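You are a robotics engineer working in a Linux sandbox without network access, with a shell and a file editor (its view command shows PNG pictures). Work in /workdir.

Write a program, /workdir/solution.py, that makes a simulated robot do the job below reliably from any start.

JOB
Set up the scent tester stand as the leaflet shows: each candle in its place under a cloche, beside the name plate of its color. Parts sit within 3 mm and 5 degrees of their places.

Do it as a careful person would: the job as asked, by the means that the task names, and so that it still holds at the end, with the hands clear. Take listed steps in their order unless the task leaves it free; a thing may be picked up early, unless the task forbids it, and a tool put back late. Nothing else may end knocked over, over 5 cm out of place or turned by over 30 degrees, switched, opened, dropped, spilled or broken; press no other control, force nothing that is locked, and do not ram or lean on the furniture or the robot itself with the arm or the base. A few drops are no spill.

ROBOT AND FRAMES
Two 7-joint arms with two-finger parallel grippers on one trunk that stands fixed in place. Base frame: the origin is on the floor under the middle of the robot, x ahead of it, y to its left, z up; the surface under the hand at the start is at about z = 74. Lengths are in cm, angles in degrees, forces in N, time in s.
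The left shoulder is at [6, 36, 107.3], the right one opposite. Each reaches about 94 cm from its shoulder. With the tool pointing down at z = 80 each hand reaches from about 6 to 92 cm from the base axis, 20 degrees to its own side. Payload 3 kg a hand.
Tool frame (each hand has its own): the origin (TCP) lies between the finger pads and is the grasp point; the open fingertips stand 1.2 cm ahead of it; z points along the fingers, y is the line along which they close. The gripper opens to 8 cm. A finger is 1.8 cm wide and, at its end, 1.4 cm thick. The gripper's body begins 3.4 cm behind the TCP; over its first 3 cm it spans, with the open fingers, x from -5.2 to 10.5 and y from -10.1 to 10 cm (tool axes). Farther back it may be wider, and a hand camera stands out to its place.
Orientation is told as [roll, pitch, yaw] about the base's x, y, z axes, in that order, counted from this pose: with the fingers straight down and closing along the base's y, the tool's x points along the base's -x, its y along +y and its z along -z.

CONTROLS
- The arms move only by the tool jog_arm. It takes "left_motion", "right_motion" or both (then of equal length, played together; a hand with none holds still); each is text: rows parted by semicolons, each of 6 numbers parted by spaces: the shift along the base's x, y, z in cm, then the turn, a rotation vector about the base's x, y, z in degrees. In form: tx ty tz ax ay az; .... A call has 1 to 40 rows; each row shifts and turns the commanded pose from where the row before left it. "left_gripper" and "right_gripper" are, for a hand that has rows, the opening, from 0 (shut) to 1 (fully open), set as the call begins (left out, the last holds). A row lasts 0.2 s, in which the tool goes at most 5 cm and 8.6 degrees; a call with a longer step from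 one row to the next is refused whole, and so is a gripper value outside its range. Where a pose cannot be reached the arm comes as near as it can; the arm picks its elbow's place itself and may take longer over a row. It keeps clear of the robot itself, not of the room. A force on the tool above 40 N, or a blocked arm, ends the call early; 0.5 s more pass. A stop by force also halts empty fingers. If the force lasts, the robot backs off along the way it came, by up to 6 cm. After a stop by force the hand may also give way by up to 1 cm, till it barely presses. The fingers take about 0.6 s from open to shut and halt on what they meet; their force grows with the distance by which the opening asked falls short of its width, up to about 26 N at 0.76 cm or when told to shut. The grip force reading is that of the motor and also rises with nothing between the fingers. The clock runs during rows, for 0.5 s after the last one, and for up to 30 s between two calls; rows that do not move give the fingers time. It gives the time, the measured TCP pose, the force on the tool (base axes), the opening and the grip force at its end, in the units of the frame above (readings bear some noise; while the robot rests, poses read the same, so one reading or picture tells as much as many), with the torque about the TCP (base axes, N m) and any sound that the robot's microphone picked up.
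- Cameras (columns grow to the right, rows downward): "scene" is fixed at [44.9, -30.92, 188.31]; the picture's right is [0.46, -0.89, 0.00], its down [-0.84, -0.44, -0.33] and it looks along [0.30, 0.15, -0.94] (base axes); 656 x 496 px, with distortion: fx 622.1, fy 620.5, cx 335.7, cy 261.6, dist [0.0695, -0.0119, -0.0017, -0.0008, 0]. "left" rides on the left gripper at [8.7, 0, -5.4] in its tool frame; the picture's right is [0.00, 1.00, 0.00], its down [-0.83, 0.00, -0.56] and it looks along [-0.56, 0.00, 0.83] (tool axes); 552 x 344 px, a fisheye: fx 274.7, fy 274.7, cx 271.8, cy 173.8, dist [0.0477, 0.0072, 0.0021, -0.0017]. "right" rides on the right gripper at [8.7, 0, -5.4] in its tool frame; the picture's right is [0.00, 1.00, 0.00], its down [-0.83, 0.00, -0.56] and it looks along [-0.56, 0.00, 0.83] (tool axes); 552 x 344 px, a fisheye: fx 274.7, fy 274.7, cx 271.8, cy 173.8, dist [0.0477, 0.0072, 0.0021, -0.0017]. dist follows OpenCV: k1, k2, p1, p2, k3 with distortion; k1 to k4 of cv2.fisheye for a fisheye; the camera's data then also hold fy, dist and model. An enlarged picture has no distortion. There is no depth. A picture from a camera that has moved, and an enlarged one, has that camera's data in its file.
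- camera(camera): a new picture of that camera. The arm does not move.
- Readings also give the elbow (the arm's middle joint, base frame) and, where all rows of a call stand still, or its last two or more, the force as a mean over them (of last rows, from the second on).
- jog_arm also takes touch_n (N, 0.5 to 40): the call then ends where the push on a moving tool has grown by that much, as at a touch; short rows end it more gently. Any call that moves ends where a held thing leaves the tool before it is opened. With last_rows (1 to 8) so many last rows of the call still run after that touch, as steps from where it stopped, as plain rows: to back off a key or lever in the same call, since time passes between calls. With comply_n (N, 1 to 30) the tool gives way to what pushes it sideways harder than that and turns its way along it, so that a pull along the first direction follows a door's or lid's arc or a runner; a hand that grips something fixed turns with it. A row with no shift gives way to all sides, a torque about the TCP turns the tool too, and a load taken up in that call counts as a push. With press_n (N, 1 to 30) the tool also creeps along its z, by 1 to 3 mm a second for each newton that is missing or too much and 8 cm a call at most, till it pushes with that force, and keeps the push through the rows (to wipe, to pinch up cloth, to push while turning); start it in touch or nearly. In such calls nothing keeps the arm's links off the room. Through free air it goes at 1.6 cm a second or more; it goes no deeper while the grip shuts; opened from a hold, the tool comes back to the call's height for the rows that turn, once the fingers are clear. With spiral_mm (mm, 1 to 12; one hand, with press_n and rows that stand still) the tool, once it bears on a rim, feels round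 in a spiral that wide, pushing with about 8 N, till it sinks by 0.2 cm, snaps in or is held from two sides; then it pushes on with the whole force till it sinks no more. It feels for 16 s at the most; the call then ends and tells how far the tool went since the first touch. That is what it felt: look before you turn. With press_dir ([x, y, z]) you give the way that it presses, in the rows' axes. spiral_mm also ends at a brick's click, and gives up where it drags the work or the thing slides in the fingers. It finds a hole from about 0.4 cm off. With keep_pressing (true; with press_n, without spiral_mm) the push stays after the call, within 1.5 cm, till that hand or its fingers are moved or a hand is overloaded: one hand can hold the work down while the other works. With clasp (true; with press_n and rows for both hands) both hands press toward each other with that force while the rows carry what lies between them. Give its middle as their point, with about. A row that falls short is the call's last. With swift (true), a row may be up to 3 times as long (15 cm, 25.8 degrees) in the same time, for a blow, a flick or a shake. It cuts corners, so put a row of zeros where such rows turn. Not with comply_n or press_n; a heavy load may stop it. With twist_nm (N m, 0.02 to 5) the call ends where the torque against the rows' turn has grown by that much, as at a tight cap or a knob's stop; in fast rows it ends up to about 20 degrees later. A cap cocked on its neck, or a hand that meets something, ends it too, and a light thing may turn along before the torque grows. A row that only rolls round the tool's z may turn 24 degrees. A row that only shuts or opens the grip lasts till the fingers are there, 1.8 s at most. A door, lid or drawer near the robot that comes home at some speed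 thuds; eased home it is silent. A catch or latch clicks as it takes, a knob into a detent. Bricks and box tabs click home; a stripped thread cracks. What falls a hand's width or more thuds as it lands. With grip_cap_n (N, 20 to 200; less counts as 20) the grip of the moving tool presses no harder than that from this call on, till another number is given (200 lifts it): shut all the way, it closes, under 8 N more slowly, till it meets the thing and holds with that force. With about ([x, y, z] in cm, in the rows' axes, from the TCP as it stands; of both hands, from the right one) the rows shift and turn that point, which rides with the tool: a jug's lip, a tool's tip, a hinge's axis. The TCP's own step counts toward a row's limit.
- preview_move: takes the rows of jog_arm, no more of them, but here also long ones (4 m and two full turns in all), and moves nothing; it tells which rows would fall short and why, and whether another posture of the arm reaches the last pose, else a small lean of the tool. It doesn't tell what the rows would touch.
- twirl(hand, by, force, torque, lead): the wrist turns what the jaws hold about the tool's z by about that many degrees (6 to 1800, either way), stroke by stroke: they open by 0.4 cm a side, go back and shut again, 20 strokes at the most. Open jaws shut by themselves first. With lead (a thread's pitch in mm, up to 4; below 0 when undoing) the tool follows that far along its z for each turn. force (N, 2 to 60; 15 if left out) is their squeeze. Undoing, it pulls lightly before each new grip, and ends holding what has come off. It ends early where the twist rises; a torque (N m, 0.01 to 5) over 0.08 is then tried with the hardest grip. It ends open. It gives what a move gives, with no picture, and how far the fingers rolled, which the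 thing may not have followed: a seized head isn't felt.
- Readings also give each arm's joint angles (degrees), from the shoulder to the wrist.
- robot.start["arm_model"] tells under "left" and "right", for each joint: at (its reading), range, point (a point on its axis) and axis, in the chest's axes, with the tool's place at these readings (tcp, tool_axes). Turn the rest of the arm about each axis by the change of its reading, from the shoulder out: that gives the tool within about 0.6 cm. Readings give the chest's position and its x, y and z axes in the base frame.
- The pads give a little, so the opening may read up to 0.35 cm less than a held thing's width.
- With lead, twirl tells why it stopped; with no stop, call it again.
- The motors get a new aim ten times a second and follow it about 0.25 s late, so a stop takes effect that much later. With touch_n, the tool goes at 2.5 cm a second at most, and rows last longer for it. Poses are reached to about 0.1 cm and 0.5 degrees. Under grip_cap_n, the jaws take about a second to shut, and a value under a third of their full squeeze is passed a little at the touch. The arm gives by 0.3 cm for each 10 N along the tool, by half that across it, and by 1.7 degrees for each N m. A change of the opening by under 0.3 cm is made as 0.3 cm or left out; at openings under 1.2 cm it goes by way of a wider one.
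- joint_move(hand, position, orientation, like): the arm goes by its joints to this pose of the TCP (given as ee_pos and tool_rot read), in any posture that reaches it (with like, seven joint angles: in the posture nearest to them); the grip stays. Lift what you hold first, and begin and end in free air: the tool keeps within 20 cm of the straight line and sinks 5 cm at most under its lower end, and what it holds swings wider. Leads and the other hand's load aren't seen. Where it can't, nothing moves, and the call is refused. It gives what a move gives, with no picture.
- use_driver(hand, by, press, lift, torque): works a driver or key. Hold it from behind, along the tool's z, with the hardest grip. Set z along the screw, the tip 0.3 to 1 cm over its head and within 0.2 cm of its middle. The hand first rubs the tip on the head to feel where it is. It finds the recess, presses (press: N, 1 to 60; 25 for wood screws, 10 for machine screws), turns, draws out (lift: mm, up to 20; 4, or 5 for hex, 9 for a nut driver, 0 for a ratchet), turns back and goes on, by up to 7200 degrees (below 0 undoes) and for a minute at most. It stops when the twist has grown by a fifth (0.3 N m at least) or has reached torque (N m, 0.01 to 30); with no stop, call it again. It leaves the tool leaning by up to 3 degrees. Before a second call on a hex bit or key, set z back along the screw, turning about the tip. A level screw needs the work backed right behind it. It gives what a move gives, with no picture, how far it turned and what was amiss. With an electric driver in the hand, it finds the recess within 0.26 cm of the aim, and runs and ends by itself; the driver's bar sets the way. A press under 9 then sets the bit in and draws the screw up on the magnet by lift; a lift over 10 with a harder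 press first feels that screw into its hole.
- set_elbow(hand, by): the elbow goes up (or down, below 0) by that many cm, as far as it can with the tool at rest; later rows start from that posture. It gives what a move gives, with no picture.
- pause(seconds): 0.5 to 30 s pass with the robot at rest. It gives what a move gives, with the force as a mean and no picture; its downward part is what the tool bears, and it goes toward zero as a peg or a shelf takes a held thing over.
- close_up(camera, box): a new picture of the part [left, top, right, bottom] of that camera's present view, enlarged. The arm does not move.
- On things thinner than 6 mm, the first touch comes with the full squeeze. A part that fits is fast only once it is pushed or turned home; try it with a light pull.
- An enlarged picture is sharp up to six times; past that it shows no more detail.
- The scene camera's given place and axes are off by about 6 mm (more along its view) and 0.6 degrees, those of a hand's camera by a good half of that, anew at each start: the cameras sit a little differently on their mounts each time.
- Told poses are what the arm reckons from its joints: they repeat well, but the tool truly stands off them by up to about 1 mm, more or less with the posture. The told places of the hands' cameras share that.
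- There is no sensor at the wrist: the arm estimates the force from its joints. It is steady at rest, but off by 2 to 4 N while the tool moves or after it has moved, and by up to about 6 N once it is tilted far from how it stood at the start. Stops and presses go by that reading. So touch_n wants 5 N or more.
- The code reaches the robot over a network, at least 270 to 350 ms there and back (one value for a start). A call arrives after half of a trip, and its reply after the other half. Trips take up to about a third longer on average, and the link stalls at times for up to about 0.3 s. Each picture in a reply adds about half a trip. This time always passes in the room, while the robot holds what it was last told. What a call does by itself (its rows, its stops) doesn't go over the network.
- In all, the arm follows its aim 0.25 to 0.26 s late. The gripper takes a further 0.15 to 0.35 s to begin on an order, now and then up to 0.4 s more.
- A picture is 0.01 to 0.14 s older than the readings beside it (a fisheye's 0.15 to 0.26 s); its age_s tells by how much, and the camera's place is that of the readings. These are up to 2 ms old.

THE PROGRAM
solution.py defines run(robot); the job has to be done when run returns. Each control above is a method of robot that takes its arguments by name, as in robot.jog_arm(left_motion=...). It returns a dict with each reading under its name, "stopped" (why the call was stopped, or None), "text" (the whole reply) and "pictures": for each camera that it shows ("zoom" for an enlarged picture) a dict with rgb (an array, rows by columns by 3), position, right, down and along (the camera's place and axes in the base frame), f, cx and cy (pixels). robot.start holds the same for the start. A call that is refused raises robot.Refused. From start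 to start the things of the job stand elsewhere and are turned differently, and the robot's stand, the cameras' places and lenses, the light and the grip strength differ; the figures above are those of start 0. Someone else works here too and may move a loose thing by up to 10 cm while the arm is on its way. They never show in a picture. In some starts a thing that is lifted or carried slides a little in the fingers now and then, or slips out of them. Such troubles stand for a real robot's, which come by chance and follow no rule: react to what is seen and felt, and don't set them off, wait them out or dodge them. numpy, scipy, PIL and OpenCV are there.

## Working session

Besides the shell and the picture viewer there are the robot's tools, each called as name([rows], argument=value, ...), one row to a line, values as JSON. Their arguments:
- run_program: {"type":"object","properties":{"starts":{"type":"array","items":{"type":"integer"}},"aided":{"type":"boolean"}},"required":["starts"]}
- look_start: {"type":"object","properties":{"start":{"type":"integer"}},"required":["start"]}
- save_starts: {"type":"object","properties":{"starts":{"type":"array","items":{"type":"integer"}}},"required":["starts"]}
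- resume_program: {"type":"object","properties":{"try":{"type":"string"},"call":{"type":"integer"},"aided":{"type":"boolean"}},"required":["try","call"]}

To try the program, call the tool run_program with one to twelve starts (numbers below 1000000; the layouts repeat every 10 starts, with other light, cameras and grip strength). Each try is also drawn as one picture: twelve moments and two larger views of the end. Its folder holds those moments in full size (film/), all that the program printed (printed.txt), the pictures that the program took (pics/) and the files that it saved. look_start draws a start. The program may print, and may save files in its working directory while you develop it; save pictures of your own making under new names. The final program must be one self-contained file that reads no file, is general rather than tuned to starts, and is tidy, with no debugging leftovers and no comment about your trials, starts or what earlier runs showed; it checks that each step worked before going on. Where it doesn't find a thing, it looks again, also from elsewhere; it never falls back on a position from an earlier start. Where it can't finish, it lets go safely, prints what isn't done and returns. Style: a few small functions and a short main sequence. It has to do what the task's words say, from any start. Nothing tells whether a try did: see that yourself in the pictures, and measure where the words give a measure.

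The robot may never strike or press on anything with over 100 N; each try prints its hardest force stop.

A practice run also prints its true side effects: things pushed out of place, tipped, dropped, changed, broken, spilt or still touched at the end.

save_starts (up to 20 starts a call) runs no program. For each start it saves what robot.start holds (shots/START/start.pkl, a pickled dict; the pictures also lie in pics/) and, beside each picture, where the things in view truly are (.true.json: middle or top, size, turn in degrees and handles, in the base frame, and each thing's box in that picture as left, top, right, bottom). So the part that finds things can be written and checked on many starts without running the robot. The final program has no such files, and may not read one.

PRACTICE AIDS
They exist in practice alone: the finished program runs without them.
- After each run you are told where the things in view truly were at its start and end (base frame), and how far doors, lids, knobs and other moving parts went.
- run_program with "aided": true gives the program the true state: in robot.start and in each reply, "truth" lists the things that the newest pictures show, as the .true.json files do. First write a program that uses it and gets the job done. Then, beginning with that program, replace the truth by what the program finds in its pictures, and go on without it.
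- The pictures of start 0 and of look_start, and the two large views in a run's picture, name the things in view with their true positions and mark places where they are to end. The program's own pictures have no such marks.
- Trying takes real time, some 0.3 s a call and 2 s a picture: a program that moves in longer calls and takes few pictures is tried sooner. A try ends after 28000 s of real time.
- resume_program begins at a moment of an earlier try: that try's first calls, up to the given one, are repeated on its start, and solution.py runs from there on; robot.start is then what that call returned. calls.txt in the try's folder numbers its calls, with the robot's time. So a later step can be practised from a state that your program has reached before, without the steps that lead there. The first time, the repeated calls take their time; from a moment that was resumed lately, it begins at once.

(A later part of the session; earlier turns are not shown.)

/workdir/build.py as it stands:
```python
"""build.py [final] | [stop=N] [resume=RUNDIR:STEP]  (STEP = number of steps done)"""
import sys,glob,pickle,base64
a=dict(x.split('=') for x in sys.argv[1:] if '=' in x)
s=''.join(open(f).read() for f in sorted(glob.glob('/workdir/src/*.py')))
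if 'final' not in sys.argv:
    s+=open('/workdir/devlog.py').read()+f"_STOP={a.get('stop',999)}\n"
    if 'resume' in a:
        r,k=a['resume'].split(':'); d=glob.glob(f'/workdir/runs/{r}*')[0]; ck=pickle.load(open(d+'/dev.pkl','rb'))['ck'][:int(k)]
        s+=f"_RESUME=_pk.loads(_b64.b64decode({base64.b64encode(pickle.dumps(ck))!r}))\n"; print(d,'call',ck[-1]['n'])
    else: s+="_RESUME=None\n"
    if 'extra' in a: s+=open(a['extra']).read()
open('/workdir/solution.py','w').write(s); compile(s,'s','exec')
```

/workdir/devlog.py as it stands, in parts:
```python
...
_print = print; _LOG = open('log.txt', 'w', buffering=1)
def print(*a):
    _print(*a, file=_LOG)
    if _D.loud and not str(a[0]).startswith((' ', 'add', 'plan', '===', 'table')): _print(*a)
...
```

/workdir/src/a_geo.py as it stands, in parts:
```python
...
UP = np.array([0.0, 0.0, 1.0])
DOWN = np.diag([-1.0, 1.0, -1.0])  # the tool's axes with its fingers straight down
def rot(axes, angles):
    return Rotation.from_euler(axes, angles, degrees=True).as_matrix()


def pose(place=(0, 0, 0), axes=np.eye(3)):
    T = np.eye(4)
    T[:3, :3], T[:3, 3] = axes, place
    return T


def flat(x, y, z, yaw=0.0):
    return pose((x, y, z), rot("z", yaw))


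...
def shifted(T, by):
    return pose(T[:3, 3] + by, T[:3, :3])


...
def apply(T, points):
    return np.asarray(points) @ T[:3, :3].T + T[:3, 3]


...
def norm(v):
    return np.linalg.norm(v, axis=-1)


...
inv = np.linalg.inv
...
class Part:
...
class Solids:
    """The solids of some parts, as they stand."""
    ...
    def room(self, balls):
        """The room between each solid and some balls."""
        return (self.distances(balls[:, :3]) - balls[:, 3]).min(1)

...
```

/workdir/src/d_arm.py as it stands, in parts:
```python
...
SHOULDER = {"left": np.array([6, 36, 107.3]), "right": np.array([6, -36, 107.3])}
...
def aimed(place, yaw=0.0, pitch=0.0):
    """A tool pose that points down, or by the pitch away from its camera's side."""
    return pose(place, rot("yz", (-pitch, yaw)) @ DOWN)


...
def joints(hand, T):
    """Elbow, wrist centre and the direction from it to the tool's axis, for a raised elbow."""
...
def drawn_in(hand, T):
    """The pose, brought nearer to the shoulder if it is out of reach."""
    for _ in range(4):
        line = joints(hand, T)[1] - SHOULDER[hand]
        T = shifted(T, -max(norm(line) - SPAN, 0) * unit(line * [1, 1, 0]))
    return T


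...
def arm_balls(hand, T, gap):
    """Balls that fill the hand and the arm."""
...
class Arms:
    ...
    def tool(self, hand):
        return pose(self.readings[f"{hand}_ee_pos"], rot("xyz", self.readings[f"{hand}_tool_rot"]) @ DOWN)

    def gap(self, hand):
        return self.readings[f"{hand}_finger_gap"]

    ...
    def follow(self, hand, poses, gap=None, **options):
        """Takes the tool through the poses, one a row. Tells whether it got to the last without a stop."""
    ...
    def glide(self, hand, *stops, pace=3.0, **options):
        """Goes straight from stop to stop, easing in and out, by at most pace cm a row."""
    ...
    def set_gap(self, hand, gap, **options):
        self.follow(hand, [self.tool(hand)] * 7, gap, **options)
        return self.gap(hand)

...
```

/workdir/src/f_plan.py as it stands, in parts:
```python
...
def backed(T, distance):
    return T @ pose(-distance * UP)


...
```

```bash
cd /workdir; python - <<'EOF'
from dv import *
for y0 in (-9,-14,-19):
  for roll in (0,10,20,30):
    for t in np.arange(10,50,.5):
        R=rot('y',-t)@rot('x',roll)@rot('z',-90)@DOWN
        g=.6*np.cos(np.radians(t))+np.sin(np.radians(t)); n=rot('y',-t)@[1,0,0]
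        T=pose(np.array([90.6,y0,78.2])-1.2*R[:,2]+g/2*n,R)
        if norm(joints('right',T)[1]-SHOULDER['right'])<71.6:
            rk=[Part('side',flat(75.4,y0-35.3,74.5,-90))]; S=Solids(rk); out=[]
            for yaw in (-90,90):
                T2=pose(T[:3,3],rot('y',-t)@rot('x',roll)@rot('z',yaw)@DOWN); B=arm_balls('right',T2,3)
                out.append((round(float(S.room(B).min()),1),round(float(Solids([Part('header',flat(90.9,y0,74.6,-90))]).room(B[B[:,3]>.5]).min()),1)))
            print(y0,roll,t,T[:3,3],out); break
EOF
cat runs/009*/printed.txt | head -20; ls runs
```

```text
-9 0 35.5 [90.338 -9.    79.487] [(19.0, 3.9), (19.0, 3.9)]
-9 10 31.5 [90.423 -9.208 79.478] [(16.8, 3.5), (16.8, 3.0)]
-9 20 30.0 [90.478 -9.41  79.431] [(15.2, 2.6), (15.2, 1.0)]
-9 30 31.0 [90.506 -9.6   79.356] [(14.1, 1.4), (14.1, -0.8)]
-14 0 27.0 [ 90.496 -14.     79.494] [(19.6, 3.8), (19.6, 3.8)]
-14 10 24.5 [ 90.547 -14.208  79.475] [(17.2, 3.4), (17.2, 2.9)]
-14 20 23.5 [ 90.585 -14.41   79.423] [(15.5, 2.5), (15.5, 0.9)]
-14 30 24.5 [ 90.606 -14.6    79.345] [(14.1, 1.4), (14.1, -0.7)]
-19 0 22.0 [ 90.582 -19.     79.487] [(20.2, 3.7), (20.2, 3.7)]
-19 10 20.0 [ 90.621 -19.208  79.465] [(17.7, 3.4), (17.7, 2.9)]
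-19 20 19.5 [ 90.647 -19.41   79.413] [(15.7, 2.5), (15.7, 0.9)]
-19 30 21.0 [ 90.656 -19.6    79.335] [(14.5, 1.3), (14.5, -0.7)]
l 1.9 [45.0, 34.99, 103.99] [-0.1, -0.2, 0.1] F [-1.1, 0.1, -0.7] T [-0.16, -0.3, -0.02] gap 8.0 0.1  
pitch 31.0 [90.26725932 -9.         78.9       ]
r 5.7 [70.15, -21.88, 97.99] [-32.5, -15.3, 99.8] F [-0.2, 1.2, 1.6] T [0.01, -0.06, -0.26] gap 3.01 0.0  
r 8.6 [89.11, -9.01, 82.84] [-31.9, -15.2, 99.2] F [-1.5, 0.1, 1.6] T [0.01, -0.22, -0.21] gap 3.01 0.1  
r 11.1 [90.32, -9.03, 78.96] [-32.7, -15.5, 99.9] F [-0.5, 0.0, 1.0] T [0.04, -0.04, -0.12] gap 3.01 0.1  
r 14.1 [90.18, -9.08, 79.01] [-31.9, -15.5, 99.4] F [-7.7, -2.7, 4.6] T [0.3, 0.27, -0.24] gap 1.12 18.9  
r 15.7 [90.14, -9.08, 79.03] [-31.7, -15.5, 99.4] F [-3.5, 0.0, -2.6] T [0.2, 0.28, -0.26] gap 1.11 18.0  
    [([90.7, -9.0, 76.9], -90.0, 6, [74.6, 79.2])]
r 18.3 [90.16, -8.98, 79.76] [-31.8, -15.4, 99.3] F [-5.5, -0.1, -0.9] T [0.07, 0.15, -0.26] gap 1.02 18.1  
    [([90.8, -9.0, 77.4], -90.0, 5, [75.0, 79.8])]
r 20.9 [90.2, -9.03, 80.34] [-32.0, -15.6, 99.2] F [-4.5, 1.9, -1.5] T [-0.04, 0.05, -0.37] gap 0.94 18.4  
    [([90.8, -9.0, 77.8], -90.0, 3, [75.3, 80.2])]
r 23.5 [90.19, -9.02, 80.77] [-32.0, -15.5, 99.0] F [-3.1, 2.4, -0.9] T [-0.1, 0.14, -0.46] gap 0.87 19.1  
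    [([90.9, -9.0, 78.0], -90.0, 3, [75.5, 80.5])]
r 26.1 [90.34, -9.07, 82.91] [-32.4, -15.5, 99.6] F [0.4, 2.5, 0.1] T [-0.15, -0.01, -0.39] gap 0.51 18.4  
    [([92.1, -9.1, 80.2], -91.0, 33, [78.0, 82.4])]
l 2.4 [45.06, 34.95, 103.98] [-0.1, -0.1, 0.0] F [-0.1, -1.9, 0.5] T [0.26, -0.04, 0.27] gap 8.0 0.1  
pitch 26.0 [ 90.35270707 -12.          78.9       ]
r 6.2 [70.01, -21.98, 98.05] [-27.5, -18.2, 99.2] F [-1.0, -0.4, 2.8] T [-0.28, -0.08, 0.23] gap 3.05 0.2  
r 9.0 [89.34, -12.01, 82.84] [-27.2, -17.8, 99.1] F [0.0, -0.6, 0.6] T [-0.06, -0.13, 0.27] gap 3.05 0.2  
002_start8
003_start6
004_start0
004_start1
004_start2
004_start3
004_start4
004_start5
004_start7
004_start8
004_start9
005_start4
005_start6
006_start6
007_start5
008_start5
008_start7
009_start5
009_start6
009_start8
010_start12
010_start14
010_start18
011_start28
012_start28
013_start100
013_start101
013_start102
013_start103
013_start104
013_start105
013_start106
013_start107
013_start108
013_start109
014_start100
015_start100
016_start100
```

```bash
cd /workdir; cat > exph.py <<'EOF'

VARS={71.8:(27.5,0,.7,0,20),72.8:(27.5,0,1.0,0,200),75.6:(24.5,15,1.3,0,200),75.7:(36,0,.8,0,200),75.5:(31,15,1.0,0,200),70.2:(22.5,0,1.3,0,200)}
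def run(robot):
    A=Arms(robot); h='right'; tr=robot.start['truth']; tr=tr['things'] if isinstance(tr,dict) else tr
    y0=[t for t in tr if 'header' in t['name']][0]['centre'][1]; bx=tr[0]['centre'][0]
    t,roll,dz,push,cap=VARS[min(VARS,key=lambda k:abs(k-bx))]; _print('var',y0,t,roll,dz,push,cap)
    R=rot('y',-t)@rot('x',roll)@rot('z',-90)@DOWN; g=.6*np.cos(np.radians(t))+dz*np.sin(np.radians(t))
    T=pose(np.array([90.6+push,y0,79.2-dz])-1.2*R[:,2]+g/2*(rot('y',-t)@[1,0,0]),R)
    def show(tag):
        r=robot.camera(camera=h); q=r['truth']; q=q['things'] if isinstance(q,dict) else q; q=[x for x in q if 'header' in x['name']]
        _print(tag,(A.tool(h)[:3,3]-T[:3,3]).round(2)[[0,2]],np.array(A.readings[h+'_contact_force'])[[0,2]],A.gap(h),q and (q[0]['centre'],q[0]['tilt']),(A.readings['stopped'] or '')[30:60])
    A.glide(h,shifted(backed(T,12),12*UP),backed(T,4),gap=3,grip_cap_n=cap); A.glide(h,T,pace=.5); A.set_gap(h,0); show('shut')
    for z in (.4,.7,1,1.3,1.7,3):
        A.glide(h,shifted(T,z*UP),pace=.2); show(z)
        if A.gap(h)<.2: return
    A.glide(h,drawn_in(h,shifted(T,9*UP)),aimed((72,y0-10,100),-90),pace=2.5); show('away')
EOF
python build.py extra=exph.py
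```

```text
(no output)
```

run_program(starts=[100,103,109,101,102,108], aided=true)

```text
start 100: the program ran to its end; ended at 17 s after 6 calls; force stops 0; side effects: bar header is still touched; picture: runs/017_start100/film.png
truly, at the start (base frame, cm): walnut stand base middle [71.8, -13.9, 74.8], turned -93.0 degrees; stepped side middle [75.4, -49.3, 83.5], turned -90.0 degrees; stepped side middle [75.4, -55.7, 83.5], turned -90.0 degrees; tester tier middle [78.2, 20.3, 74.6], turned -4.0 degrees; tester tier middle [82.9, 33.9, 74.6], turned 175.0 degrees; header board middle [90.9, -14.0, 76.9], turned -90.0 degrees; purple tester candle middle [75.0, 9.0, 75.2], turned -95.0 degrees; glass cloche middle [62.0, -33.4, 77.2], turned -96.0 degrees; purple name plate middle [79.3, 5.5, 76.6], turned -90.0 degrees; green tester candle middle [61.3, 12.2, 75.2], turned -40.0 degrees; glass cloche middle [58.4, -42.0, 77.2], turned -83.0 degrees; green name plate middle [84.5, 5.5, 76.6], turned -90.0 degrees; yellow tester candle middle [66.7, 4.9, 75.2], turned 14.0 degrees; glass cloche middle [80.8, -37.5, 77.2], turned -81.0 degrees; yellow name plate middle [79.3, 12.1, 76.6], turned -90.0 degrees; pink tester candle middle [60.7, 4.5, 75.2], turned 89.0 degrees
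truly, at the end (base frame, cm): walnut stand base middle [71.8, -13.9, 74.8], turned -93.0 degrees; stepped side middle [75.4, -49.3, 83.5], turned -90.0 degrees; stepped side middle [75.4, -55.7, 83.5], turned -90.0 degrees; tester tier middle [78.2, 20.3, 74.6], turned -4.0 degrees; tester tier middle [82.9, 33.9, 74.6], turned 175.0 degrees; header board middle [91.0, -14.0, 76.9], turned -90.0 degrees; purple tester candle middle [75.0, 9.0, 75.2], turned -95.0 degrees; glass cloche middle [62.0, -33.4, 77.2], turned -96.0 degrees; purple name plate middle [79.3, 5.5, 76.6], turned -90.0 degrees; green tester candle middle [61.3, 12.2, 75.2], turned -40.0 degrees; glass cloche middle [58.4, -42.0, 77.2], turned -83.0 degrees; green name plate middle [84.5, 5.5, 76.6], turned -90.0 degrees; yellow tester candle middle [66.7, 4.9, 75.2], turned 14.0 degrees; glass cloche middle [80.8, -37.5, 77.2], turned -81.0 degrees; yellow name plate middle [79.3, 12.1, 76.6], turned -90.0 degrees; pink tester candle middle [60.7, 4.5, 75.2], turned 89.0 degrees
var -14.0 27.5 0 0.7 0 20
shut [-0.14  0.12] [-1.7  1.1] 0.63 ([90.9, -14.0, 76.9], 2) 
0.4 [0.16 0.65] [0.3 1.2] 0.0 ([91.0, -14.0, 76.9], 4)  the held thing left the tool;

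start 103: the program ran to its end; ended at 28 s after 15 calls; force stops 0; side effects: none; picture: runs/017_start103/film.png
truly, at the start (base frame, cm): walnut stand base middle [72.8, -15.4, 74.8], turned -90.0 degrees; stepped side middle [75.4, -49.3, 83.5], turned -90.0 degrees; stepped side middle [75.4, -55.7, 83.5], turned -90.0 degrees; tester tier middle [77.4, 21.7, 74.6], turned 1.0 degrees; tester tier middle [78.0, 37.5, 74.6], turned 9.0 degrees; header board middle [90.9, -14.0, 76.9], turned -90.0 degrees; purple tester candle middle [74.3, 11.9, 75.2], turned -135.0 degrees; glass cloche middle [66.1, -34.2, 77.2], turned 90.0 degrees; purple name plate middle [79.3, 5.5, 76.6], turned -90.0 degrees; green tester candle middle [60.8, 9.1, 75.2], turned -2.0 degrees; glass cloche middle [61.5, -44.9, 77.2], turned 96.0 degrees; green name plate middle [84.5, 5.5, 76.6], turned -90.0 degrees; yellow tester candle middle [71.2, 2.6, 75.2], turned -112.0 degrees; glass cloche middle [83.1, -35.6, 77.2], turned -99.0 degrees; yellow name plate middle [79.3, 12.1, 76.6], turned -90.0 degrees; pink tester candle middle [60.4, 2.3, 75.2], turned 175.0 degrees
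truly, at the end (base frame, cm): walnut stand base middle [72.8, -15.4, 74.8], turned -90.0 degrees; stepped side middle [75.4, -49.3, 83.5], turned -90.0 degrees; stepped side middle [75.4, -55.7, 83.5], turned -90.0 degrees; tester tier middle [77.4, 21.7, 74.6], turned 1.0 degrees; tester tier middle [78.0, 37.5, 74.6], turned 9.0 degrees; header board middle [94.5, -13.8, 75.2], turned -90.0 degrees; purple tester candle middle [74.3, 11.9, 75.2], turned -135.0 degrees; glass cloche middle [66.1, -34.2, 77.2], turned 90.0 degrees; purple name plate middle [79.3, 5.5, 76.6], turned -90.0 degrees; green tester candle middle [60.8, 9.1, 75.2], turned -2.0 degrees; glass cloche middle [61.5, -44.9, 77.2], turned 96.0 degrees; green name plate middle [84.5, 5.5, 76.6], turned -90.0 degrees; yellow tester candle middle [71.2, 2.6, 75.2], turned -112.0 degrees; glass cloche middle [83.1, -35.6, 77.2], turned -99.0 degrees; yellow name plate middle [79.3, 12.1, 76.6], turned -90.0 degrees; pink tester candle middle [60.4, 2.3, 75.2], turned 175.0 degrees
var -14.0 27.5 0 1.0 0 200
shut [-0.13  0.14] [-5.1  2.2] 0.78 ([90.9, -14.0, 76.9], 2) 
0.4 [-0.06  0.13] [-7.4 -0.3] 0.78 ([90.9, -14.0, 76.9], 1) 
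0.7 [-0.01  0.7 ] [-5.4 -2.3] 0.74 ([91.0, -14.0, 77.4], 0) 
1 [0. 1.] [-4.7 -1.8] 0.72 ([91.0, -14.0, 77.6], 0) 
1.3 [0.02 1.38] [-3.8 -1.8] 0.68 ([91.0, -14.0, 77.9], 1) 
1.7 [0.15 1.85] [-1.6 -0.1] 0.0 ([94.5, -13.8, 75.2], 66)  the held thing left the tool;

start 109: the program ran to its end; ended at 22 s after 10 calls; force stops 0; side effects: none; picture: runs/017_start109/film.png
truly, at the start (base frame, cm): walnut stand base middle [75.6, -14.5, 74.8], turned -88.0 degrees; stepped side middle [75.4, -49.3, 83.5], turned -90.0 degrees; stepped side middle [75.4, -55.7, 83.5], turned -90.0 degrees; tester tier middle [74.4, 20.2, 74.6], turned 0.0 degrees; tester tier middle [73.4, 32.5, 74.6], turned -175.0 degrees; header board middle [90.9, -14.0, 76.9], turned -90.0 degrees; purple tester candle middle [66.8, 12.5, 75.2], turned -75.0 degrees; glass cloche middle [59.5, -30.0, 77.2], turned 178.0 degrees; purple name plate middle [79.3, 5.5, 76.6], turned -90.0 degrees; green tester candle middle [60.5, 13.0, 75.2], turned -163.0 degrees; glass cloche middle [61.6, -38.9, 77.2], turned 79.0 degrees; green name plate middle [84.5, 5.5, 76.6], turned -90.0 degrees; yellow tester candle middle [65.0, 6.2, 75.2], turned -101.0 degrees; glass cloche middle [75.1, -34.7, 77.2], turned -75.0 degrees; yellow name plate middle [79.3, 12.1, 76.6], turned -90.0 degrees; pink tester candle middle [71.3, 6.0, 75.2], turned -67.0 degrees
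truly, at the end (base frame, cm): walnut stand base middle [75.6, -14.5, 74.8], turned -88.0 degrees; stepped side middle [75.4, -49.3, 83.5], turned -90.0 degrees; stepped side middle [75.4, -55.7, 83.5], turned -90.0 degrees; tester tier middle [74.4, 20.2, 74.6], turned 0.0 degrees; tester tier middle [73.4, 32.5, 74.6], turned -175.0 degrees; header board middle [90.9, -14.0, 76.9], turned -90.0 degrees; purple tester candle middle [66.8, 12.5, 75.2], turned -75.0 degrees; glass cloche middle [59.5, -30.0, 77.2], turned 178.0 degrees; purple name plate middle [79.3, 5.5, 76.6], turned -90.0 degrees; green tester candle middle [60.5, 13.0, 75.2], turned -163.0 degrees; glass cloche middle [61.6, -38.9, 77.2], turned 79.0 degrees; green name plate middle [84.5, 5.5, 76.6], turned -90.0 degrees; yellow tester candle middle [65.0, 6.2, 75.2], turned -101.0 degrees; glass cloche middle [75.1, -34.7, 77.2], turned -75.0 degrees; yellow name plate middle [79.3, 12.1, 76.6], turned -90.0 degrees; pink tester candle middle [71.3, 6.0, 75.2], turned -67.0 degrees
var -14.0 24.5 15 1.3 0 200
shut [-0.19  0.06] [-9.4  3. ] 0.91 ([90.8, -14.0, 76.9], 3) 
0.4 [-0.06  0.09] [-8.4  0.1] 0.99 ([90.9, -14.0, 76.9], 1) 
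0.7 [-0.04  0.49] [-8.8 -2.1] 0.91 ([91.0, -14.0, 77.1], 1) 
1 [0.35 1.74] [0.8 1.5] 0.0 ([90.9, -14.0, 76.9], 0)  the held thing left the tool;

start 101: the program ran to its end; ended at 16 s after 6 calls; force stops 0; side effects: bar header is still touched; picture: runs/017_start101/film.png
truly, at the start (base frame, cm): walnut stand base middle [75.7, -10.0, 74.8], turned -89.0 degrees; stepped side middle [75.4, -44.3, 83.5], turned -90.0 degrees; stepped side middle [75.4, -50.7, 83.5], turned -90.0 degrees; tester tier middle [72.4, 25.2, 74.6], turned 2.0 degrees; tester tier middle [81.9, 43.3, 74.6], turned 32.0 degrees; header board middle [90.9, -9.0, 76.9], turned -90.0 degrees; purple tester candle middle [74.9, 17.1, 75.2], turned -79.0 degrees; glass cloche middle [59.2, -27.6, 77.2], turned 176.0 degrees; purple name plate middle [79.3, 10.5, 76.6], turned -90.0 degrees; green tester candle middle [69.0, 17.4, 75.2], turned -178.0 degrees; glass cloche middle [62.8, -35.5, 77.2], turned -49.0 degrees; green name plate middle [84.5, 10.5, 76.6], turned -90.0 degrees; yellow tester candle middle [71.1, 8.6, 75.2], turned -44.0 degrees; glass cloche middle [85.9, -30.6, 77.2], turned -108.0 degrees; yellow name plate middle [79.3, 17.1, 76.6], turned -90.0 degrees; pink tester candle middle [60.1, 7.6, 75.2], turned 98.0 degrees
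truly, at the end (base frame, cm): walnut stand base middle [75.7, -10.0, 74.8], turned -89.0 degrees; stepped side middle [75.4, -44.3, 83.5], turned -90.0 degrees; stepped side middle [75.4, -50.7, 83.5], turned -90.0 degrees; tester tier middle [72.4, 25.2, 74.6], turned 2.0 degrees; tester tier middle [81.9, 43.3, 74.6], turned 32.0 degrees; header board middle [91.1, -9.0, 76.9], turned -90.0 degrees; purple tester candle middle [74.9, 17.1, 75.2], turned -79.0 degrees; glass cloche middle [59.2, -27.6, 77.2], turned 176.0 degrees; purple name plate middle [79.3, 10.5, 76.6], turned -90.0 degrees; green tester candle middle [69.0, 17.4, 75.2], turned -178.0 degrees; glass cloche middle [62.8, -35.5, 77.2], turned -49.0 degrees; green name plate middle [84.5, 10.5, 76.6], turned -90.0 degrees; yellow tester candle middle [71.1, 8.6, 75.2], turned -44.0 degrees; glass cloche middle [85.9, -30.6, 77.2], turned -108.0 degrees; yellow name plate middle [79.3, 17.1, 76.6], turned -90.0 degrees; pink tester candle middle [60.1, 7.6, 75.2], turned 98.0 degrees
var -9.0 36 0 0.8 0 200
shut [-0.04  0.49] [-0.1 -2.5] 0.0 ([91.1, -9.0, 76.9], 6)  the held thing left the tool;
0.4 [0.03 0.51] [-1.5 -0.1] 0.0 ([91.1, -9.0, 76.9], 6)

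start 102: the program ran to its end; ended at 19 s after 8 calls; force stops 1, the hardest at 47 N; side effects: bar header is still touched; picture: runs/017_start102/film.png
truly, at the start (base frame, cm): walnut stand base middle [75.5, -9.4, 74.8], turned -85.0 degrees; stepped side middle [75.4, -44.3, 83.5], turned -90.0 degrees; stepped side middle [75.4, -50.7, 83.5], turned -90.0 degrees; tester tier middle [76.5, 25.4, 74.6], turned 3.0 degrees; tester tier middle [75.3, 40.9, 74.6], turned 29.0 degrees; header board middle [90.9, -9.0, 76.9], turned -90.0 degrees; purple tester candle middle [73.4, 15.4, 75.2], turned -103.0 degrees; glass cloche middle [59.0, -25.2, 77.2], turned 2.0 degrees; purple name plate middle [79.3, 10.5, 76.6], turned -90.0 degrees; green tester candle middle [62.7, 14.9, 75.2], turned -103.0 degrees; glass cloche middle [61.7, -37.4, 77.2], turned 156.0 degrees; green name plate middle [84.5, 10.5, 76.6], turned -90.0 degrees; yellow tester candle middle [72.1, 9.4, 75.2], turned 7.0 degrees; glass cloche middle [86.5, -28.9, 77.2], turned -87.0 degrees; yellow name plate middle [79.3, 17.1, 76.6], turned -90.0 degrees; pink tester candle middle [56.5, 7.8, 75.2], turned 91.0 degrees
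truly, at the end (base frame, cm): walnut stand base middle [75.5, -9.4, 74.8], turned -85.0 degrees; stepped side middle [75.4, -44.3, 83.5], turned -90.0 degrees; stepped side middle [75.4, -50.7, 83.5], turned -90.0 degrees; tester tier middle [76.5, 25.4, 74.6], turned 3.0 degrees; tester tier middle [75.3, 40.9, 74.6], turned 29.0 degrees; header board middle [90.8, -9.0, 76.9], turned -90.0 degrees; purple tester candle middle [73.4, 15.4, 75.2], turned -103.0 degrees; glass cloche middle [59.0, -25.2, 77.2], turned 2.0 degrees; purple name plate middle [79.3, 10.5, 76.6], turned -90.0 degrees; green tester candle middle [62.7, 14.9, 75.2], turned -103.0 degrees; glass cloche middle [61.7, -37.4, 77.2], turned 156.0 degrees; green name plate middle [84.5, 10.5, 76.6], turned -90.0 degrees; yellow tester candle middle [72.1, 9.4, 75.2], turned 7.0 degrees; glass cloche middle [86.5, -28.9, 77.2], turned -87.0 degrees; yellow name plate middle [79.3, 17.1, 76.6], turned -90.0 degrees; pink tester candle middle [56.5, 7.8, 75.2], turned 91.0 degrees
var -9.0 31 15 1.0 0 200
shut [-0.2   0.07] [-9.6  3.7] 0.88 ([90.8, -9.0, 76.9], 3) 
0.4 [-0.11  0.12] [-9.8  1.4] 0.88 ([90.9, -9.0, 76.9], 2) 
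0.7 [0.27 1.56] [-0.8 10. ] 0.0 ([90.8, -9.0, 76.9], 2)  the force on the tool passed

start 108: the program ran to its end; ended at 33 s after 18 calls; force stops 0; side effects: bar header is still touched; picture: runs/017_start108/film.png
truly, at the start (base frame, cm): walnut stand base middle [70.2, -17.6, 74.8], turned 174.0 degrees; stepped side middle [75.4, -54.3, 83.5], turned -90.0 degrees; stepped side middle [75.4, -60.7, 83.5], turned -90.0 degrees; tester tier middle [74.7, 16.3, 74.6], turned 1.0 degrees; tester tier middle [83.4, 29.9, 74.6], turned -171.0 degrees; header board middle [90.9, -19.0, 76.9], turned -90.0 degrees; purple tester candle middle [73.0, 8.3, 75.2], turned -179.0 degrees; glass cloche middle [62.3, -39.9, 77.2], turned 6.0 degrees; purple name plate middle [79.3, 0.5, 76.6], turned -90.0 degrees; green tester candle middle [65.5, 3.2, 75.2], turned -115.0 degrees; glass cloche middle [61.4, -55.8, 77.2], turned 116.0 degrees; green name plate middle [84.5, 0.5, 76.6], turned -90.0 degrees; yellow tester candle middle [72.3, -0.2, 75.2], turned -95.0 degrees; glass cloche middle [81.5, -37.2, 77.2], turned -87.0 degrees; yellow name plate middle [79.3, 7.1, 76.6], turned -90.0 degrees; pink tester candle middle [59.0, 1.0, 75.2], turned -104.0 degrees
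truly, at the end (base frame, cm): walnut stand base middle [70.2, -17.6, 74.8], turned 174.0 degrees; stepped side middle [75.4, -54.3, 83.5], turned -90.0 degrees; stepped side middle [75.4, -60.7, 83.5], turned -90.0 degrees; tester tier middle [74.7, 16.3, 74.6], turned 1.0 degrees; tester tier middle [83.4, 29.9, 74.6], turned -171.0 degrees; header board middle [72.1, -29.0, 96.6], turned -90.0 degrees; purple tester candle middle [73.0, 8.3, 75.2], turned -179.0 degrees; glass cloche middle [62.3, -39.9, 77.2], turned 6.0 degrees; purple name plate middle [79.3, 0.5, 76.6], turned -90.0 degrees; green tester candle middle [65.5, 3.2, 75.2], turned -115.0 degrees; glass cloche middle [61.4, -55.8, 77.2], turned 116.0 degrees; green name plate middle [84.5, 0.5, 76.6], turned -90.0 degrees; yellow tester candle middle [72.3, -0.2, 75.2], turned -95.0 degrees; glass cloche middle [81.5, -37.2, 77.2], turned -87.0 degrees; yellow name plate middle [79.3, 7.1, 76.6], turned -90.0 degrees; pink tester candle middle [59.0, 1.0, 75.2], turned -104.0 degrees
var -19.0 22.5 0 1.3 0 200
shut [-0.29  0.09] [-10.    3.8] 0.78 ([90.8, -19.0, 76.9], 5) 
0.4 [-0.17  0.11] [-13.8  -0.4] 0.81 ([90.8, -19.0, 76.9], 3) 
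0.7 [0.03 0.4 ] [-12.6  -3.3] 0.85 ([91.0, -19.0, 77.1], 0) 
1 [0.08 1.16] [-9.3 -2.2] 0.78 ([91.0, -19.0, 77.6], 2) 
1.3 [0.01 1.34] [-6.8 -2.1] 0.74 ([91.0, -19.0, 77.7], 1) 
1.7 [0.07 1.67] [-5.8 -2.9] 0.7 ([91.0, -19.1, 78.0], 2) 
3 [0.29 3.39] [-0.6 -0.8] 0.48 ([92.3, -19.1, 79.6], 27) 
away [-18.67  20.77] [ 1.1 -0.2] 0.48 ([72.1, -29.0, 96.6], 3)
```

```bash
cd /workdir
cat > exph.py <<'EOF'

VARS={0:(27.5,0,2.0,.1,200,1),3:(27.5,0,2.0,.1,20,1),9:(25.5,10,2.0,0,200,.4),1:(32,12,2.0,.1,200,1),2:(32,12,2.0,.1,20,1),5:(36,0,2.0,.1,200,1),6:(32,12,2.0,-.1,200,.4)}
KEY={0:78.2+20.3,1:72.4+25.2,2:76.5+25.4,3:77.4+21.7,4:76.3+22.3,5:76.9+25.6,6:81.1+28.5,7:74.4+15.2,8:74.7+16.3,9:74.4+20.2}
def run(robot):
    A=Arms(robot); h='right'; tr=robot.start['truth']; tr=tr['things'] if isinstance(tr,dict) else tr
    y0=[t for t in tr if 'header' in t['name']][0]['centre'][1]; bx=sum([t for t in tr if 'tier' in t['name']][0]['centre'][:2])
    t,roll,dz,push,cap,pace=VARS[min(VARS,key=lambda k:abs(KEY[k]-bx))]; _print('var',y0,t,roll,dz,push,cap,pace)
    R=rot('y',-t)@rot('x',roll)@rot('z',-90)@DOWN; g=.6*np.cos(np.radians(t))+dz*np.sin(np.radians(t)); Y=rot('y',-t)
    T=pose(np.array([90.6+push,y0,79.2-dz])-1.2*R[:,2]+g/2*Y[:,0]+.9*np.sin(np.radians(roll))*Y[:,2],R)
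    def show(tag):
        r=robot.camera(camera=h); q=r['truth']; q=q['things'] if isinstance(q,dict) else q; q=[x for x in q if 'header' in x['name']]
        _print(tag,(A.tool(h)[:3,3]-T[:3,3]).round(2)[[0,2]],np.array(A.readings[h+'_contact_force'])[[0,2]],A.gap(h),q and (q[0]['centre'],q[0]['tilt'],apply(inv(A.tool(h)),q[0]['centre']).round(1)),(A.readings['stopped'] or '')[30:60])
    A.glide(h,shifted(backed(T,12),12*UP),backed(T,4),gap=2.6,grip_cap_n=cap); A.glide(h,T,pace=.5); A.follow(h,[A.tool(h)]*4,0); show('shut')
    P=A.tool(h); A.follow(h,[shifted(P,z*UP) for z in np.arange(pace,4.01,pace)]); show('up')
EOF
python build.py extra=exph.py
```

```text
(no output)
```

run_program(starts=[100,103,109,101,102,105,106], aided=true)

```text
start 100: the program ran to its end; ended at 16 s after 6 calls; force stops 0; side effects: bar header is still touched; picture: runs/018_start100/film.png
truly, at the start (base frame, cm): walnut stand base middle [71.8, -13.9, 74.8], turned -93.0 degrees; stepped side middle [75.4, -49.3, 83.5], turned -90.0 degrees; stepped side middle [75.4, -55.7, 83.5], turned -90.0 degrees; tester tier middle [78.2, 20.3, 74.6], turned -4.0 degrees; tester tier middle [82.9, 33.9, 74.6], turned 175.0 degrees; header board middle [90.9, -14.0, 76.9], turned -90.0 degrees; purple tester candle middle [75.0, 9.0, 75.2], turned -95.0 degrees; glass cloche middle [62.0, -33.4, 77.2], turned -96.0 degrees; purple name plate middle [79.3, 5.5, 76.6], turned -90.0 degrees; green tester candle middle [61.3, 12.2, 75.2], turned -40.0 degrees; glass cloche middle [58.4, -42.0, 77.2], turned -83.0 degrees; green name plate middle [84.5, 5.5, 76.6], turned -90.0 degrees; yellow tester candle middle [66.7, 4.9, 75.2], turned 14.0 degrees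; glass cloche middle [80.8, -37.5, 77.2], turned -81.0 degrees; yellow name plate middle [79.3, 12.1, 76.6], turned -90.0 degrees; pink tester candle middle [60.7, 4.5, 75.2], turned 89.0 degrees
truly, at the end (base frame, cm): walnut stand base middle [71.8, -13.9, 74.8], turned -93.0 degrees; stepped side middle [75.4, -49.3, 83.5], turned -90.0 degrees; stepped side middle [75.4, -55.7, 83.5], turned -90.0 degrees; tester tier middle [78.2, 20.3, 74.6], turned -4.0 degrees; tester tier middle [82.9, 33.9, 74.6], turned 175.0 degrees; header board middle [91.9, -13.9, 80.1], turned -90.0 degrees; purple tester candle middle [75.0, 9.0, 75.2], turned -95.0 degrees; glass cloche middle [62.0, -33.4, 77.2], turned -96.0 degrees; purple name plate middle [79.3, 5.5, 76.6], turned -90.0 degrees; green tester candle middle [61.3, 12.2, 75.2], turned -40.0 degrees; glass cloche middle [58.4, -42.0, 77.2], turned -83.0 degrees; green name plate middle [84.5, 5.5, 76.6], turned -90.0 degrees; yellow tester candle middle [66.7, 4.9, 75.2], turned 14.0 degrees; glass cloche middle [80.8, -37.5, 77.2], turned -81.0 degrees; yellow name plate middle [79.3, 12.1, 76.6], turned -90.0 degrees; pink tester candle middle [60.7, 4.5, 75.2], turned 89.0 degrees
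var -14.0 27.5 0 2.0 0.1 200 1
shut [-0.51  0.16] [-6.4  3.9] 0.99 ([90.7, -14.0, 76.9], 6, array([ 0. , -0.5,  1.9])) 
up [-0.32  4.02] [-0.9  0.3] 0.48 ([91.9, -13.9, 80.0], 29, array([0.2, 0.1, 3. ]))

start 103: the program ran to its end; ended at 21 s after 7 calls; force stops 0; side effects: bar header is still touched; picture: runs/018_start103/film.png
truly, at the start (base frame, cm): walnut stand base middle [72.8, -15.4, 74.8], turned -90.0 degrees; stepped side middle [75.4, -49.3, 83.5], turned -90.0 degrees; stepped side middle [75.4, -55.7, 83.5], turned -90.0 degrees; tester tier middle [77.4, 21.7, 74.6], turned 1.0 degrees; tester tier middle [78.0, 37.5, 74.6], turned 9.0 degrees; header board middle [90.9, -14.0, 76.9], turned -90.0 degrees; purple tester candle middle [74.3, 11.9, 75.2], turned -135.0 degrees; glass cloche middle [66.1, -34.2, 77.2], turned 90.0 degrees; purple name plate middle [79.3, 5.5, 76.6], turned -90.0 degrees; green tester candle middle [60.8, 9.1, 75.2], turned -2.0 degrees; glass cloche middle [61.5, -44.9, 77.2], turned 96.0 degrees; green name plate middle [84.5, 5.5, 76.6], turned -90.0 degrees; yellow tester candle middle [71.2, 2.6, 75.2], turned -112.0 degrees; glass cloche middle [83.1, -35.6, 77.2], turned -99.0 degrees; yellow name plate middle [79.3, 12.1, 76.6], turned -90.0 degrees; pink tester candle middle [60.4, 2.3, 75.2], turned 175.0 degrees
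truly, at the end (base frame, cm): walnut stand base middle [72.8, -15.4, 74.8], turned -90.0 degrees; stepped side middle [75.4, -49.3, 83.5], turned -90.0 degrees; stepped side middle [75.4, -55.7, 83.5], turned -90.0 degrees; tester tier middle [77.4, 21.7, 74.6], turned 1.0 degrees; tester tier middle [78.0, 37.5, 74.6], turned 9.0 degrees; header board middle [91.6, -14.1, 80.4], turned -91.0 degrees; purple tester candle middle [74.3, 11.9, 75.2], turned -135.0 degrees; glass cloche middle [66.1, -34.2, 77.2], turned 90.0 degrees; purple name plate middle [79.3, 5.5, 76.6], turned -90.0 degrees; green tester candle middle [60.8, 9.1, 75.2], turned -2.0 degrees; glass cloche middle [61.5, -44.9, 77.2], turned 96.0 degrees; green name plate middle [84.5, 5.5, 76.6], turned -90.0 degrees; yellow tester candle middle [71.2, 2.6, 75.2], turned -112.0 degrees; glass cloche middle [83.1, -35.6, 77.2], turned -99.0 degrees; yellow name plate middle [79.3, 12.1, 76.6], turned -90.0 degrees; pink tester candle middle [60.4, 2.3, 75.2], turned 175.0 degrees
var -14.0 27.5 0 2.0 0.1 20 1
shut [-0.42  0.1 ] [-6.4  3.3] 1.12 ([90.7, -14.0, 76.9], 6, array([ 0. , -0.5,  1.8])) 
up [-0.28  4.02] [-0.2  0.2] 0.55 ([91.6, -14.1, 80.4], 28, array([-0. , -0.1,  2.5]))

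start 109: the program ran to its end; ended at 17 s after 6 calls; force stops 0; side effects: bar header is still touched; picture: runs/018_start109/film.png
truly, at the start (base frame, cm): walnut stand base middle [75.6, -14.5, 74.8], turned -88.0 degrees; stepped side middle [75.4, -49.3, 83.5], turned -90.0 degrees; stepped side middle [75.4, -55.7, 83.5], turned -90.0 degrees; tester tier middle [74.4, 20.2, 74.6], turned 0.0 degrees; tester tier middle [73.4, 32.5, 74.6], turned -175.0 degrees; header board middle [90.9, -14.0, 76.9], turned -90.0 degrees; purple tester candle middle [66.8, 12.5, 75.2], turned -75.0 degrees; glass cloche middle [59.5, -30.0, 77.2], turned 178.0 degrees; purple name plate middle [79.3, 5.5, 76.6], turned -90.0 degrees; green tester candle middle [60.5, 13.0, 75.2], turned -163.0 degrees; glass cloche middle [61.6, -38.9, 77.2], turned 79.0 degrees; green name plate middle [84.5, 5.5, 76.6], turned -90.0 degrees; yellow tester candle middle [65.0, 6.2, 75.2], turned -101.0 degrees; glass cloche middle [75.1, -34.7, 77.2], turned -75.0 degrees; yellow name plate middle [79.3, 12.1, 76.6], turned -90.0 degrees; pink tester candle middle [71.3, 6.0, 75.2], turned -67.0 degrees
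truly, at the end (base frame, cm): walnut stand base middle [75.6, -14.5, 74.8], turned -88.0 degrees; stepped side middle [75.4, -49.3, 83.5], turned -90.0 degrees; stepped side middle [75.4, -55.7, 83.5], turned -90.0 degrees; tester tier middle [74.4, 20.2, 74.6], turned 0.0 degrees; tester tier middle [73.4, 32.5, 74.6], turned -175.0 degrees; header board middle [91.8, -14.0, 80.3], turned -90.0 degrees; purple tester candle middle [66.8, 12.5, 75.2], turned -75.0 degrees; glass cloche middle [59.5, -30.0, 77.2], turned 178.0 degrees; purple name plate middle [79.3, 5.5, 76.6], turned -90.0 degrees; green tester candle middle [60.5, 13.0, 75.2], turned -163.0 degrees; glass cloche middle [61.6, -38.9, 77.2], turned 79.0 degrees; green name plate middle [84.5, 5.5, 76.6], turned -90.0 degrees; yellow tester candle middle [65.0, 6.2, 75.2], turned -101.0 degrees; glass cloche middle [75.1, -34.7, 77.2], turned -75.0 degrees; yellow name plate middle [79.3, 12.1, 76.6], turned -90.0 degrees; pink tester candle middle [71.3, 6.0, 75.2], turned -67.0 degrees
var -14.0 25.5 10 2.0 0 200 0.4
shut [-0.29  0.06] [-12.2   4.1] 1.03 ([90.7, -14.0, 76.9], 6, array([-0.1, -0.5,  1.8])) 
up [-0.02  4.  ] [1.1 0.1] 0.53 ([91.8, -14.0, 80.3], 27, array([-0.3,  0. ,  2.7]))

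start 101: the program ran to its end; ended at 16 s after 6 calls; force stops 0; side effects: bar header is still touched; picture: runs/018_start101/film.png
truly, at the start (base frame, cm): walnut stand base middle [75.7, -10.0, 74.8], turned -89.0 degrees; stepped side middle [75.4, -44.3, 83.5], turned -90.0 degrees; stepped side middle [75.4, -50.7, 83.5], turned -90.0 degrees; tester tier middle [72.4, 25.2, 74.6], turned 2.0 degrees; tester tier middle [81.9, 43.3, 74.6], turned 32.0 degrees; header board middle [90.9, -9.0, 76.9], turned -90.0 degrees; purple tester candle middle [74.9, 17.1, 75.2], turned -79.0 degrees; glass cloche middle [59.2, -27.6, 77.2], turned 176.0 degrees; purple name plate middle [79.3, 10.5, 76.6], turned -90.0 degrees; green tester candle middle [69.0, 17.4, 75.2], turned -178.0 degrees; glass cloche middle [62.8, -35.5, 77.2], turned -49.0 degrees; green name plate middle [84.5, 10.5, 76.6], turned -90.0 degrees; yellow tester candle middle [71.1, 8.6, 75.2], turned -44.0 degrees; glass cloche middle [85.9, -30.6, 77.2], turned -108.0 degrees; yellow name plate middle [79.3, 17.1, 76.6], turned -90.0 degrees; pink tester candle middle [60.1, 7.6, 75.2], turned 98.0 degrees
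truly, at the end (base frame, cm): walnut stand base middle [75.7, -10.0, 74.8], turned -89.0 degrees; stepped side middle [75.4, -44.3, 83.5], turned -90.0 degrees; stepped side middle [75.4, -50.7, 83.5], turned -90.0 degrees; tester tier middle [72.4, 25.2, 74.6], turned 2.0 degrees; tester tier middle [81.9, 43.3, 74.6], turned 32.0 degrees; header board middle [90.4, -8.2, 80.9], turned -90.0 degrees; purple tester candle middle [74.9, 17.1, 75.2], turned -79.0 degrees; glass cloche middle [59.2, -27.6, 77.2], turned 176.0 degrees; purple name plate middle [79.3, 10.5, 76.6], turned -90.0 degrees; green tester candle middle [69.0, 17.4, 75.2], turned -178.0 degrees; glass cloche middle [62.8, -35.5, 77.2], turned -49.0 degrees; green name plate middle [84.5, 10.5, 76.6], turned -90.0 degrees; yellow tester candle middle [71.1, 8.6, 75.2], turned -44.0 degrees; glass cloche middle [85.9, -30.6, 77.2], turned -108.0 degrees; yellow name plate middle [79.3, 17.1, 76.6], turned -90.0 degrees; pink tester candle middle [60.1, 7.6, 75.2], turned 98.0 degrees
var -9.0 32 12 2.0 0.1 200 1
shut [-0.34  0.11] [-7.  -0.1] 1.2 ([90.8, -9.0, 76.9], 5, array([-0.2, -0.6,  2. ])) 
up [-0.61  3.31] [  0.7 -10.8] 1.18 ([90.4, -8.2, 80.9], 20, array([ 0. , -0.3,  1.2]))

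start 102: the program ran to its end; ended at 17 s after 6 calls; force stops 0; side effects: none; picture: runs/018_start102/film.png
truly, at the start (base frame, cm): walnut stand base middle [75.5, -9.4, 74.8], turned -85.0 degrees; stepped side middle [75.4, -44.3, 83.5], turned -90.0 degrees; stepped side middle [75.4, -50.7, 83.5], turned -90.0 degrees; tester tier middle [76.5, 25.4, 74.6], turned 3.0 degrees; tester tier middle [75.3, 40.9, 74.6], turned 29.0 degrees; header board middle [90.9, -9.0, 76.9], turned -90.0 degrees; purple tester candle middle [73.4, 15.4, 75.2], turned -103.0 degrees; glass cloche middle [59.0, -25.2, 77.2], turned 2.0 degrees; purple name plate middle [79.3, 10.5, 76.6], turned -90.0 degrees; green tester candle middle [62.7, 14.9, 75.2], turned -103.0 degrees; glass cloche middle [61.7, -37.4, 77.2], turned 156.0 degrees; green name plate middle [84.5, 10.5, 76.6], turned -90.0 degrees; yellow tester candle middle [72.1, 9.4, 75.2], turned 7.0 degrees; glass cloche middle [86.5, -28.9, 77.2], turned -87.0 degrees; yellow name plate middle [79.3, 17.1, 76.6], turned -90.0 degrees; pink tester candle middle [56.5, 7.8, 75.2], turned 91.0 degrees
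truly, at the end (base frame, cm): walnut stand base middle [75.5, -9.4, 74.8], turned -85.0 degrees; stepped side middle [75.4, -44.3, 83.5], turned -90.0 degrees; stepped side middle [75.4, -50.7, 83.5], turned -90.0 degrees; tester tier middle [76.5, 25.4, 74.6], turned 3.0 degrees; tester tier middle [75.3, 40.9, 74.6], turned 29.0 degrees; header board middle [93.3, -8.8, 75.9], turned -80.0 degrees; purple tester candle middle [73.4, 15.4, 75.2], turned -103.0 degrees; glass cloche middle [59.0, -25.2, 77.2], turned 2.0 degrees; purple name plate middle [79.3, 10.5, 76.6], turned -90.0 degrees; green tester candle middle [62.7, 14.9, 75.2], turned -103.0 degrees; glass cloche middle [61.7, -37.4, 77.2], turned 156.0 degrees; green name plate middle [84.5, 10.5, 76.6], turned -90.0 degrees; yellow tester candle middle [72.1, 9.4, 75.2], turned 7.0 degrees; glass cloche middle [86.5, -28.9, 77.2], turned -87.0 degrees; yellow name plate middle [79.3, 17.1, 76.6], turned -90.0 degrees; pink tester candle middle [56.5, 7.8, 75.2], turned 91.0 degrees
var -9.0 32 12 2.0 0.1 20 1
shut [-0.4  -0.01] [-5.6  1.5] 1.22 ([90.7, -9.0, 76.9], 6, array([-0.1, -0.6,  1.8])) 
up [-0.24  3.85] [0.  0.6] 0.0 ([93.3, -8.8, 75.9], 71, array([-1. , -1.1,  7.2]))  the held thing left the tool;

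start 105: the program ran to its end; ended at 16 s after 6 calls; force stops 0; side effects: none; picture: runs/018_start105/film.png
truly, at the start (base frame, cm): walnut stand base middle [74.7, -9.0, 74.8], turned -90.0 degrees; stepped side middle [75.4, -44.3, 83.5], turned -90.0 degrees; stepped side middle [75.4, -50.7, 83.5], turned -90.0 degrees; tester tier middle [76.9, 25.6, 74.6], turned 4.0 degrees; tester tier middle [73.1, 40.1, 74.6], turned -171.0 degrees; header board middle [90.9, -9.0, 76.9], turned -90.0 degrees; purple tester candle middle [72.3, 16.6, 75.2], turned -81.0 degrees; glass cloche middle [64.0, -28.8, 77.2], turned -178.0 degrees; purple name plate middle [79.3, 10.5, 76.6], turned -90.0 degrees; green tester candle middle [61.5, 17.3, 75.2], turned -78.0 degrees; glass cloche middle [61.0, -41.0, 77.2], turned 119.0 degrees; green name plate middle [84.5, 10.5, 76.6], turned -90.0 degrees; yellow tester candle middle [70.9, 8.6, 75.2], turned -88.0 degrees; glass cloche middle [73.1, -28.0, 77.2], turned 40.0 degrees; yellow name plate middle [79.3, 17.1, 76.6], turned -90.0 degrees; pink tester candle middle [62.9, 10.2, 75.2], turned -36.0 degrees
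truly, at the end (base frame, cm): walnut stand base middle [74.7, -9.0, 74.8], turned -90.0 degrees; stepped side middle [75.4, -44.3, 83.5], turned -90.0 degrees; stepped side middle [75.4, -50.7, 83.5], turned -90.0 degrees; tester tier middle [76.9, 25.6, 74.6], turned 4.0 degrees; tester tier middle [73.1, 40.1, 74.6], turned -171.0 degrees; header board middle [90.9, -9.0, 76.9], turned -90.0 degrees; purple tester candle middle [72.3, 16.6, 75.2], turned -81.0 degrees; glass cloche middle [64.0, -28.8, 77.2], turned -178.0 degrees; purple name plate middle [79.3, 10.5, 76.6], turned -90.0 degrees; green tester candle middle [61.5, 17.3, 75.2], turned -78.0 degrees; glass cloche middle [61.0, -41.0, 77.2], turned 119.0 degrees; green name plate middle [84.5, 10.5, 76.6], turned -90.0 degrees; yellow tester candle middle [70.9, 8.6, 75.2], turned -88.0 degrees; glass cloche middle [73.1, -28.0, 77.2], turned 40.0 degrees; yellow name plate middle [79.3, 17.1, 76.6], turned -90.0 degrees; pink tester candle middle [62.9, 10.2, 75.2], turned -36.0 degrees
var -9.0 36 0 2.0 0.1 200 1
shut [-0.55  0.3 ] [-9.9  7.2] 1.11 ([90.7, -9.0, 76.9], 7, array([ 0.1, -0.7,  2. ])) 
up [-0.38  3.63] [-0.1  0.5] 0.0 ([90.8, -9.0, 76.9], 0, array([ 0.1, -2.7,  4.7]))  the held thing left the tool;

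start 106: the program ran to its end; ended at 18 s after 6 calls; force stops 0; side effects: bar header is still touched; picture: runs/018_start106/film.png
truly, at the start (base frame, cm): walnut stand base middle [74.7, -9.0, 74.8], turned -90.0 degrees; stepped side middle [75.4, -44.3, 83.5], turned -90.0 degrees; stepped side middle [75.4, -50.7, 83.5], turned -90.0 degrees; tester tier middle [81.1, 28.5, 74.6], turned -2.0 degrees; tester tier middle [82.2, 44.5, 74.6], turned 153.0 degrees; header board middle [90.9, -9.0, 76.9], turned -90.0 degrees; purple tester candle middle [70.7, 17.4, 75.2], turned 72.0 degrees; glass cloche middle [59.1, -23.8, 77.2], turned -102.0 degrees; purple name plate middle [79.3, 10.5, 76.6], turned -90.0 degrees; green tester candle middle [61.3, 19.2, 75.2], turned -44.0 degrees; glass cloche middle [66.9, -35.4, 77.2], turned -83.0 degrees; green name plate middle [84.5, 10.5, 76.6], turned -90.0 degrees; yellow tester candle middle [65.4, 8.9, 75.2], turned 177.0 degrees; glass cloche middle [78.2, -27.5, 77.2], turned 176.0 degrees; yellow name plate middle [79.3, 17.1, 76.6], turned -90.0 degrees; pink tester candle middle [59.4, 1.1, 75.2], turned 32.0 degrees
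truly, at the end (base frame, cm): walnut stand base middle [74.7, -9.0, 74.8], turned -90.0 degrees; stepped side middle [75.4, -44.3, 83.5], turned -90.0 degrees; stepped side middle [75.4, -50.7, 83.5], turned -90.0 degrees; tester tier middle [81.1, 28.5, 74.6], turned -2.0 degrees; tester tier middle [82.2, 44.5, 74.6], turned 153.0 degrees; header board middle [91.9, -8.9, 80.5], turned -89.0 degrees; purple tester candle middle [70.7, 17.4, 75.2], turned 72.0 degrees; glass cloche middle [59.1, -23.8, 77.2], turned -102.0 degrees; purple name plate middle [79.3, 10.5, 76.6], turned -90.0 degrees; green tester candle middle [61.3, 19.2, 75.2], turned -44.0 degrees; glass cloche middle [66.9, -35.4, 77.2], turned -83.0 degrees; green name plate middle [84.5, 10.5, 76.6], turned -90.0 degrees; yellow tester candle middle [65.4, 8.9, 75.2], turned 177.0 degrees; glass cloche middle [78.2, -27.5, 77.2], turned 176.0 degrees; yellow name plate middle [79.3, 17.1, 76.6], turned -90.0 degrees; pink tester candle middle [59.4, 1.1, 75.2], turned 32.0 degrees
var -9.0 32 12 2.0 -0.1 200 0.4
shut [-0.14  0.15] [-6.3  3.2] 1.23 ([90.8, -9.0, 76.9], 4, array([-0.1, -0.6,  2. ])) 
up [-0.04  4.  ] [ 0.3 -1.8] 0.54 ([91.9, -8.9, 80.5], 34, array([-0.2,  0.1,  2.7]))
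```

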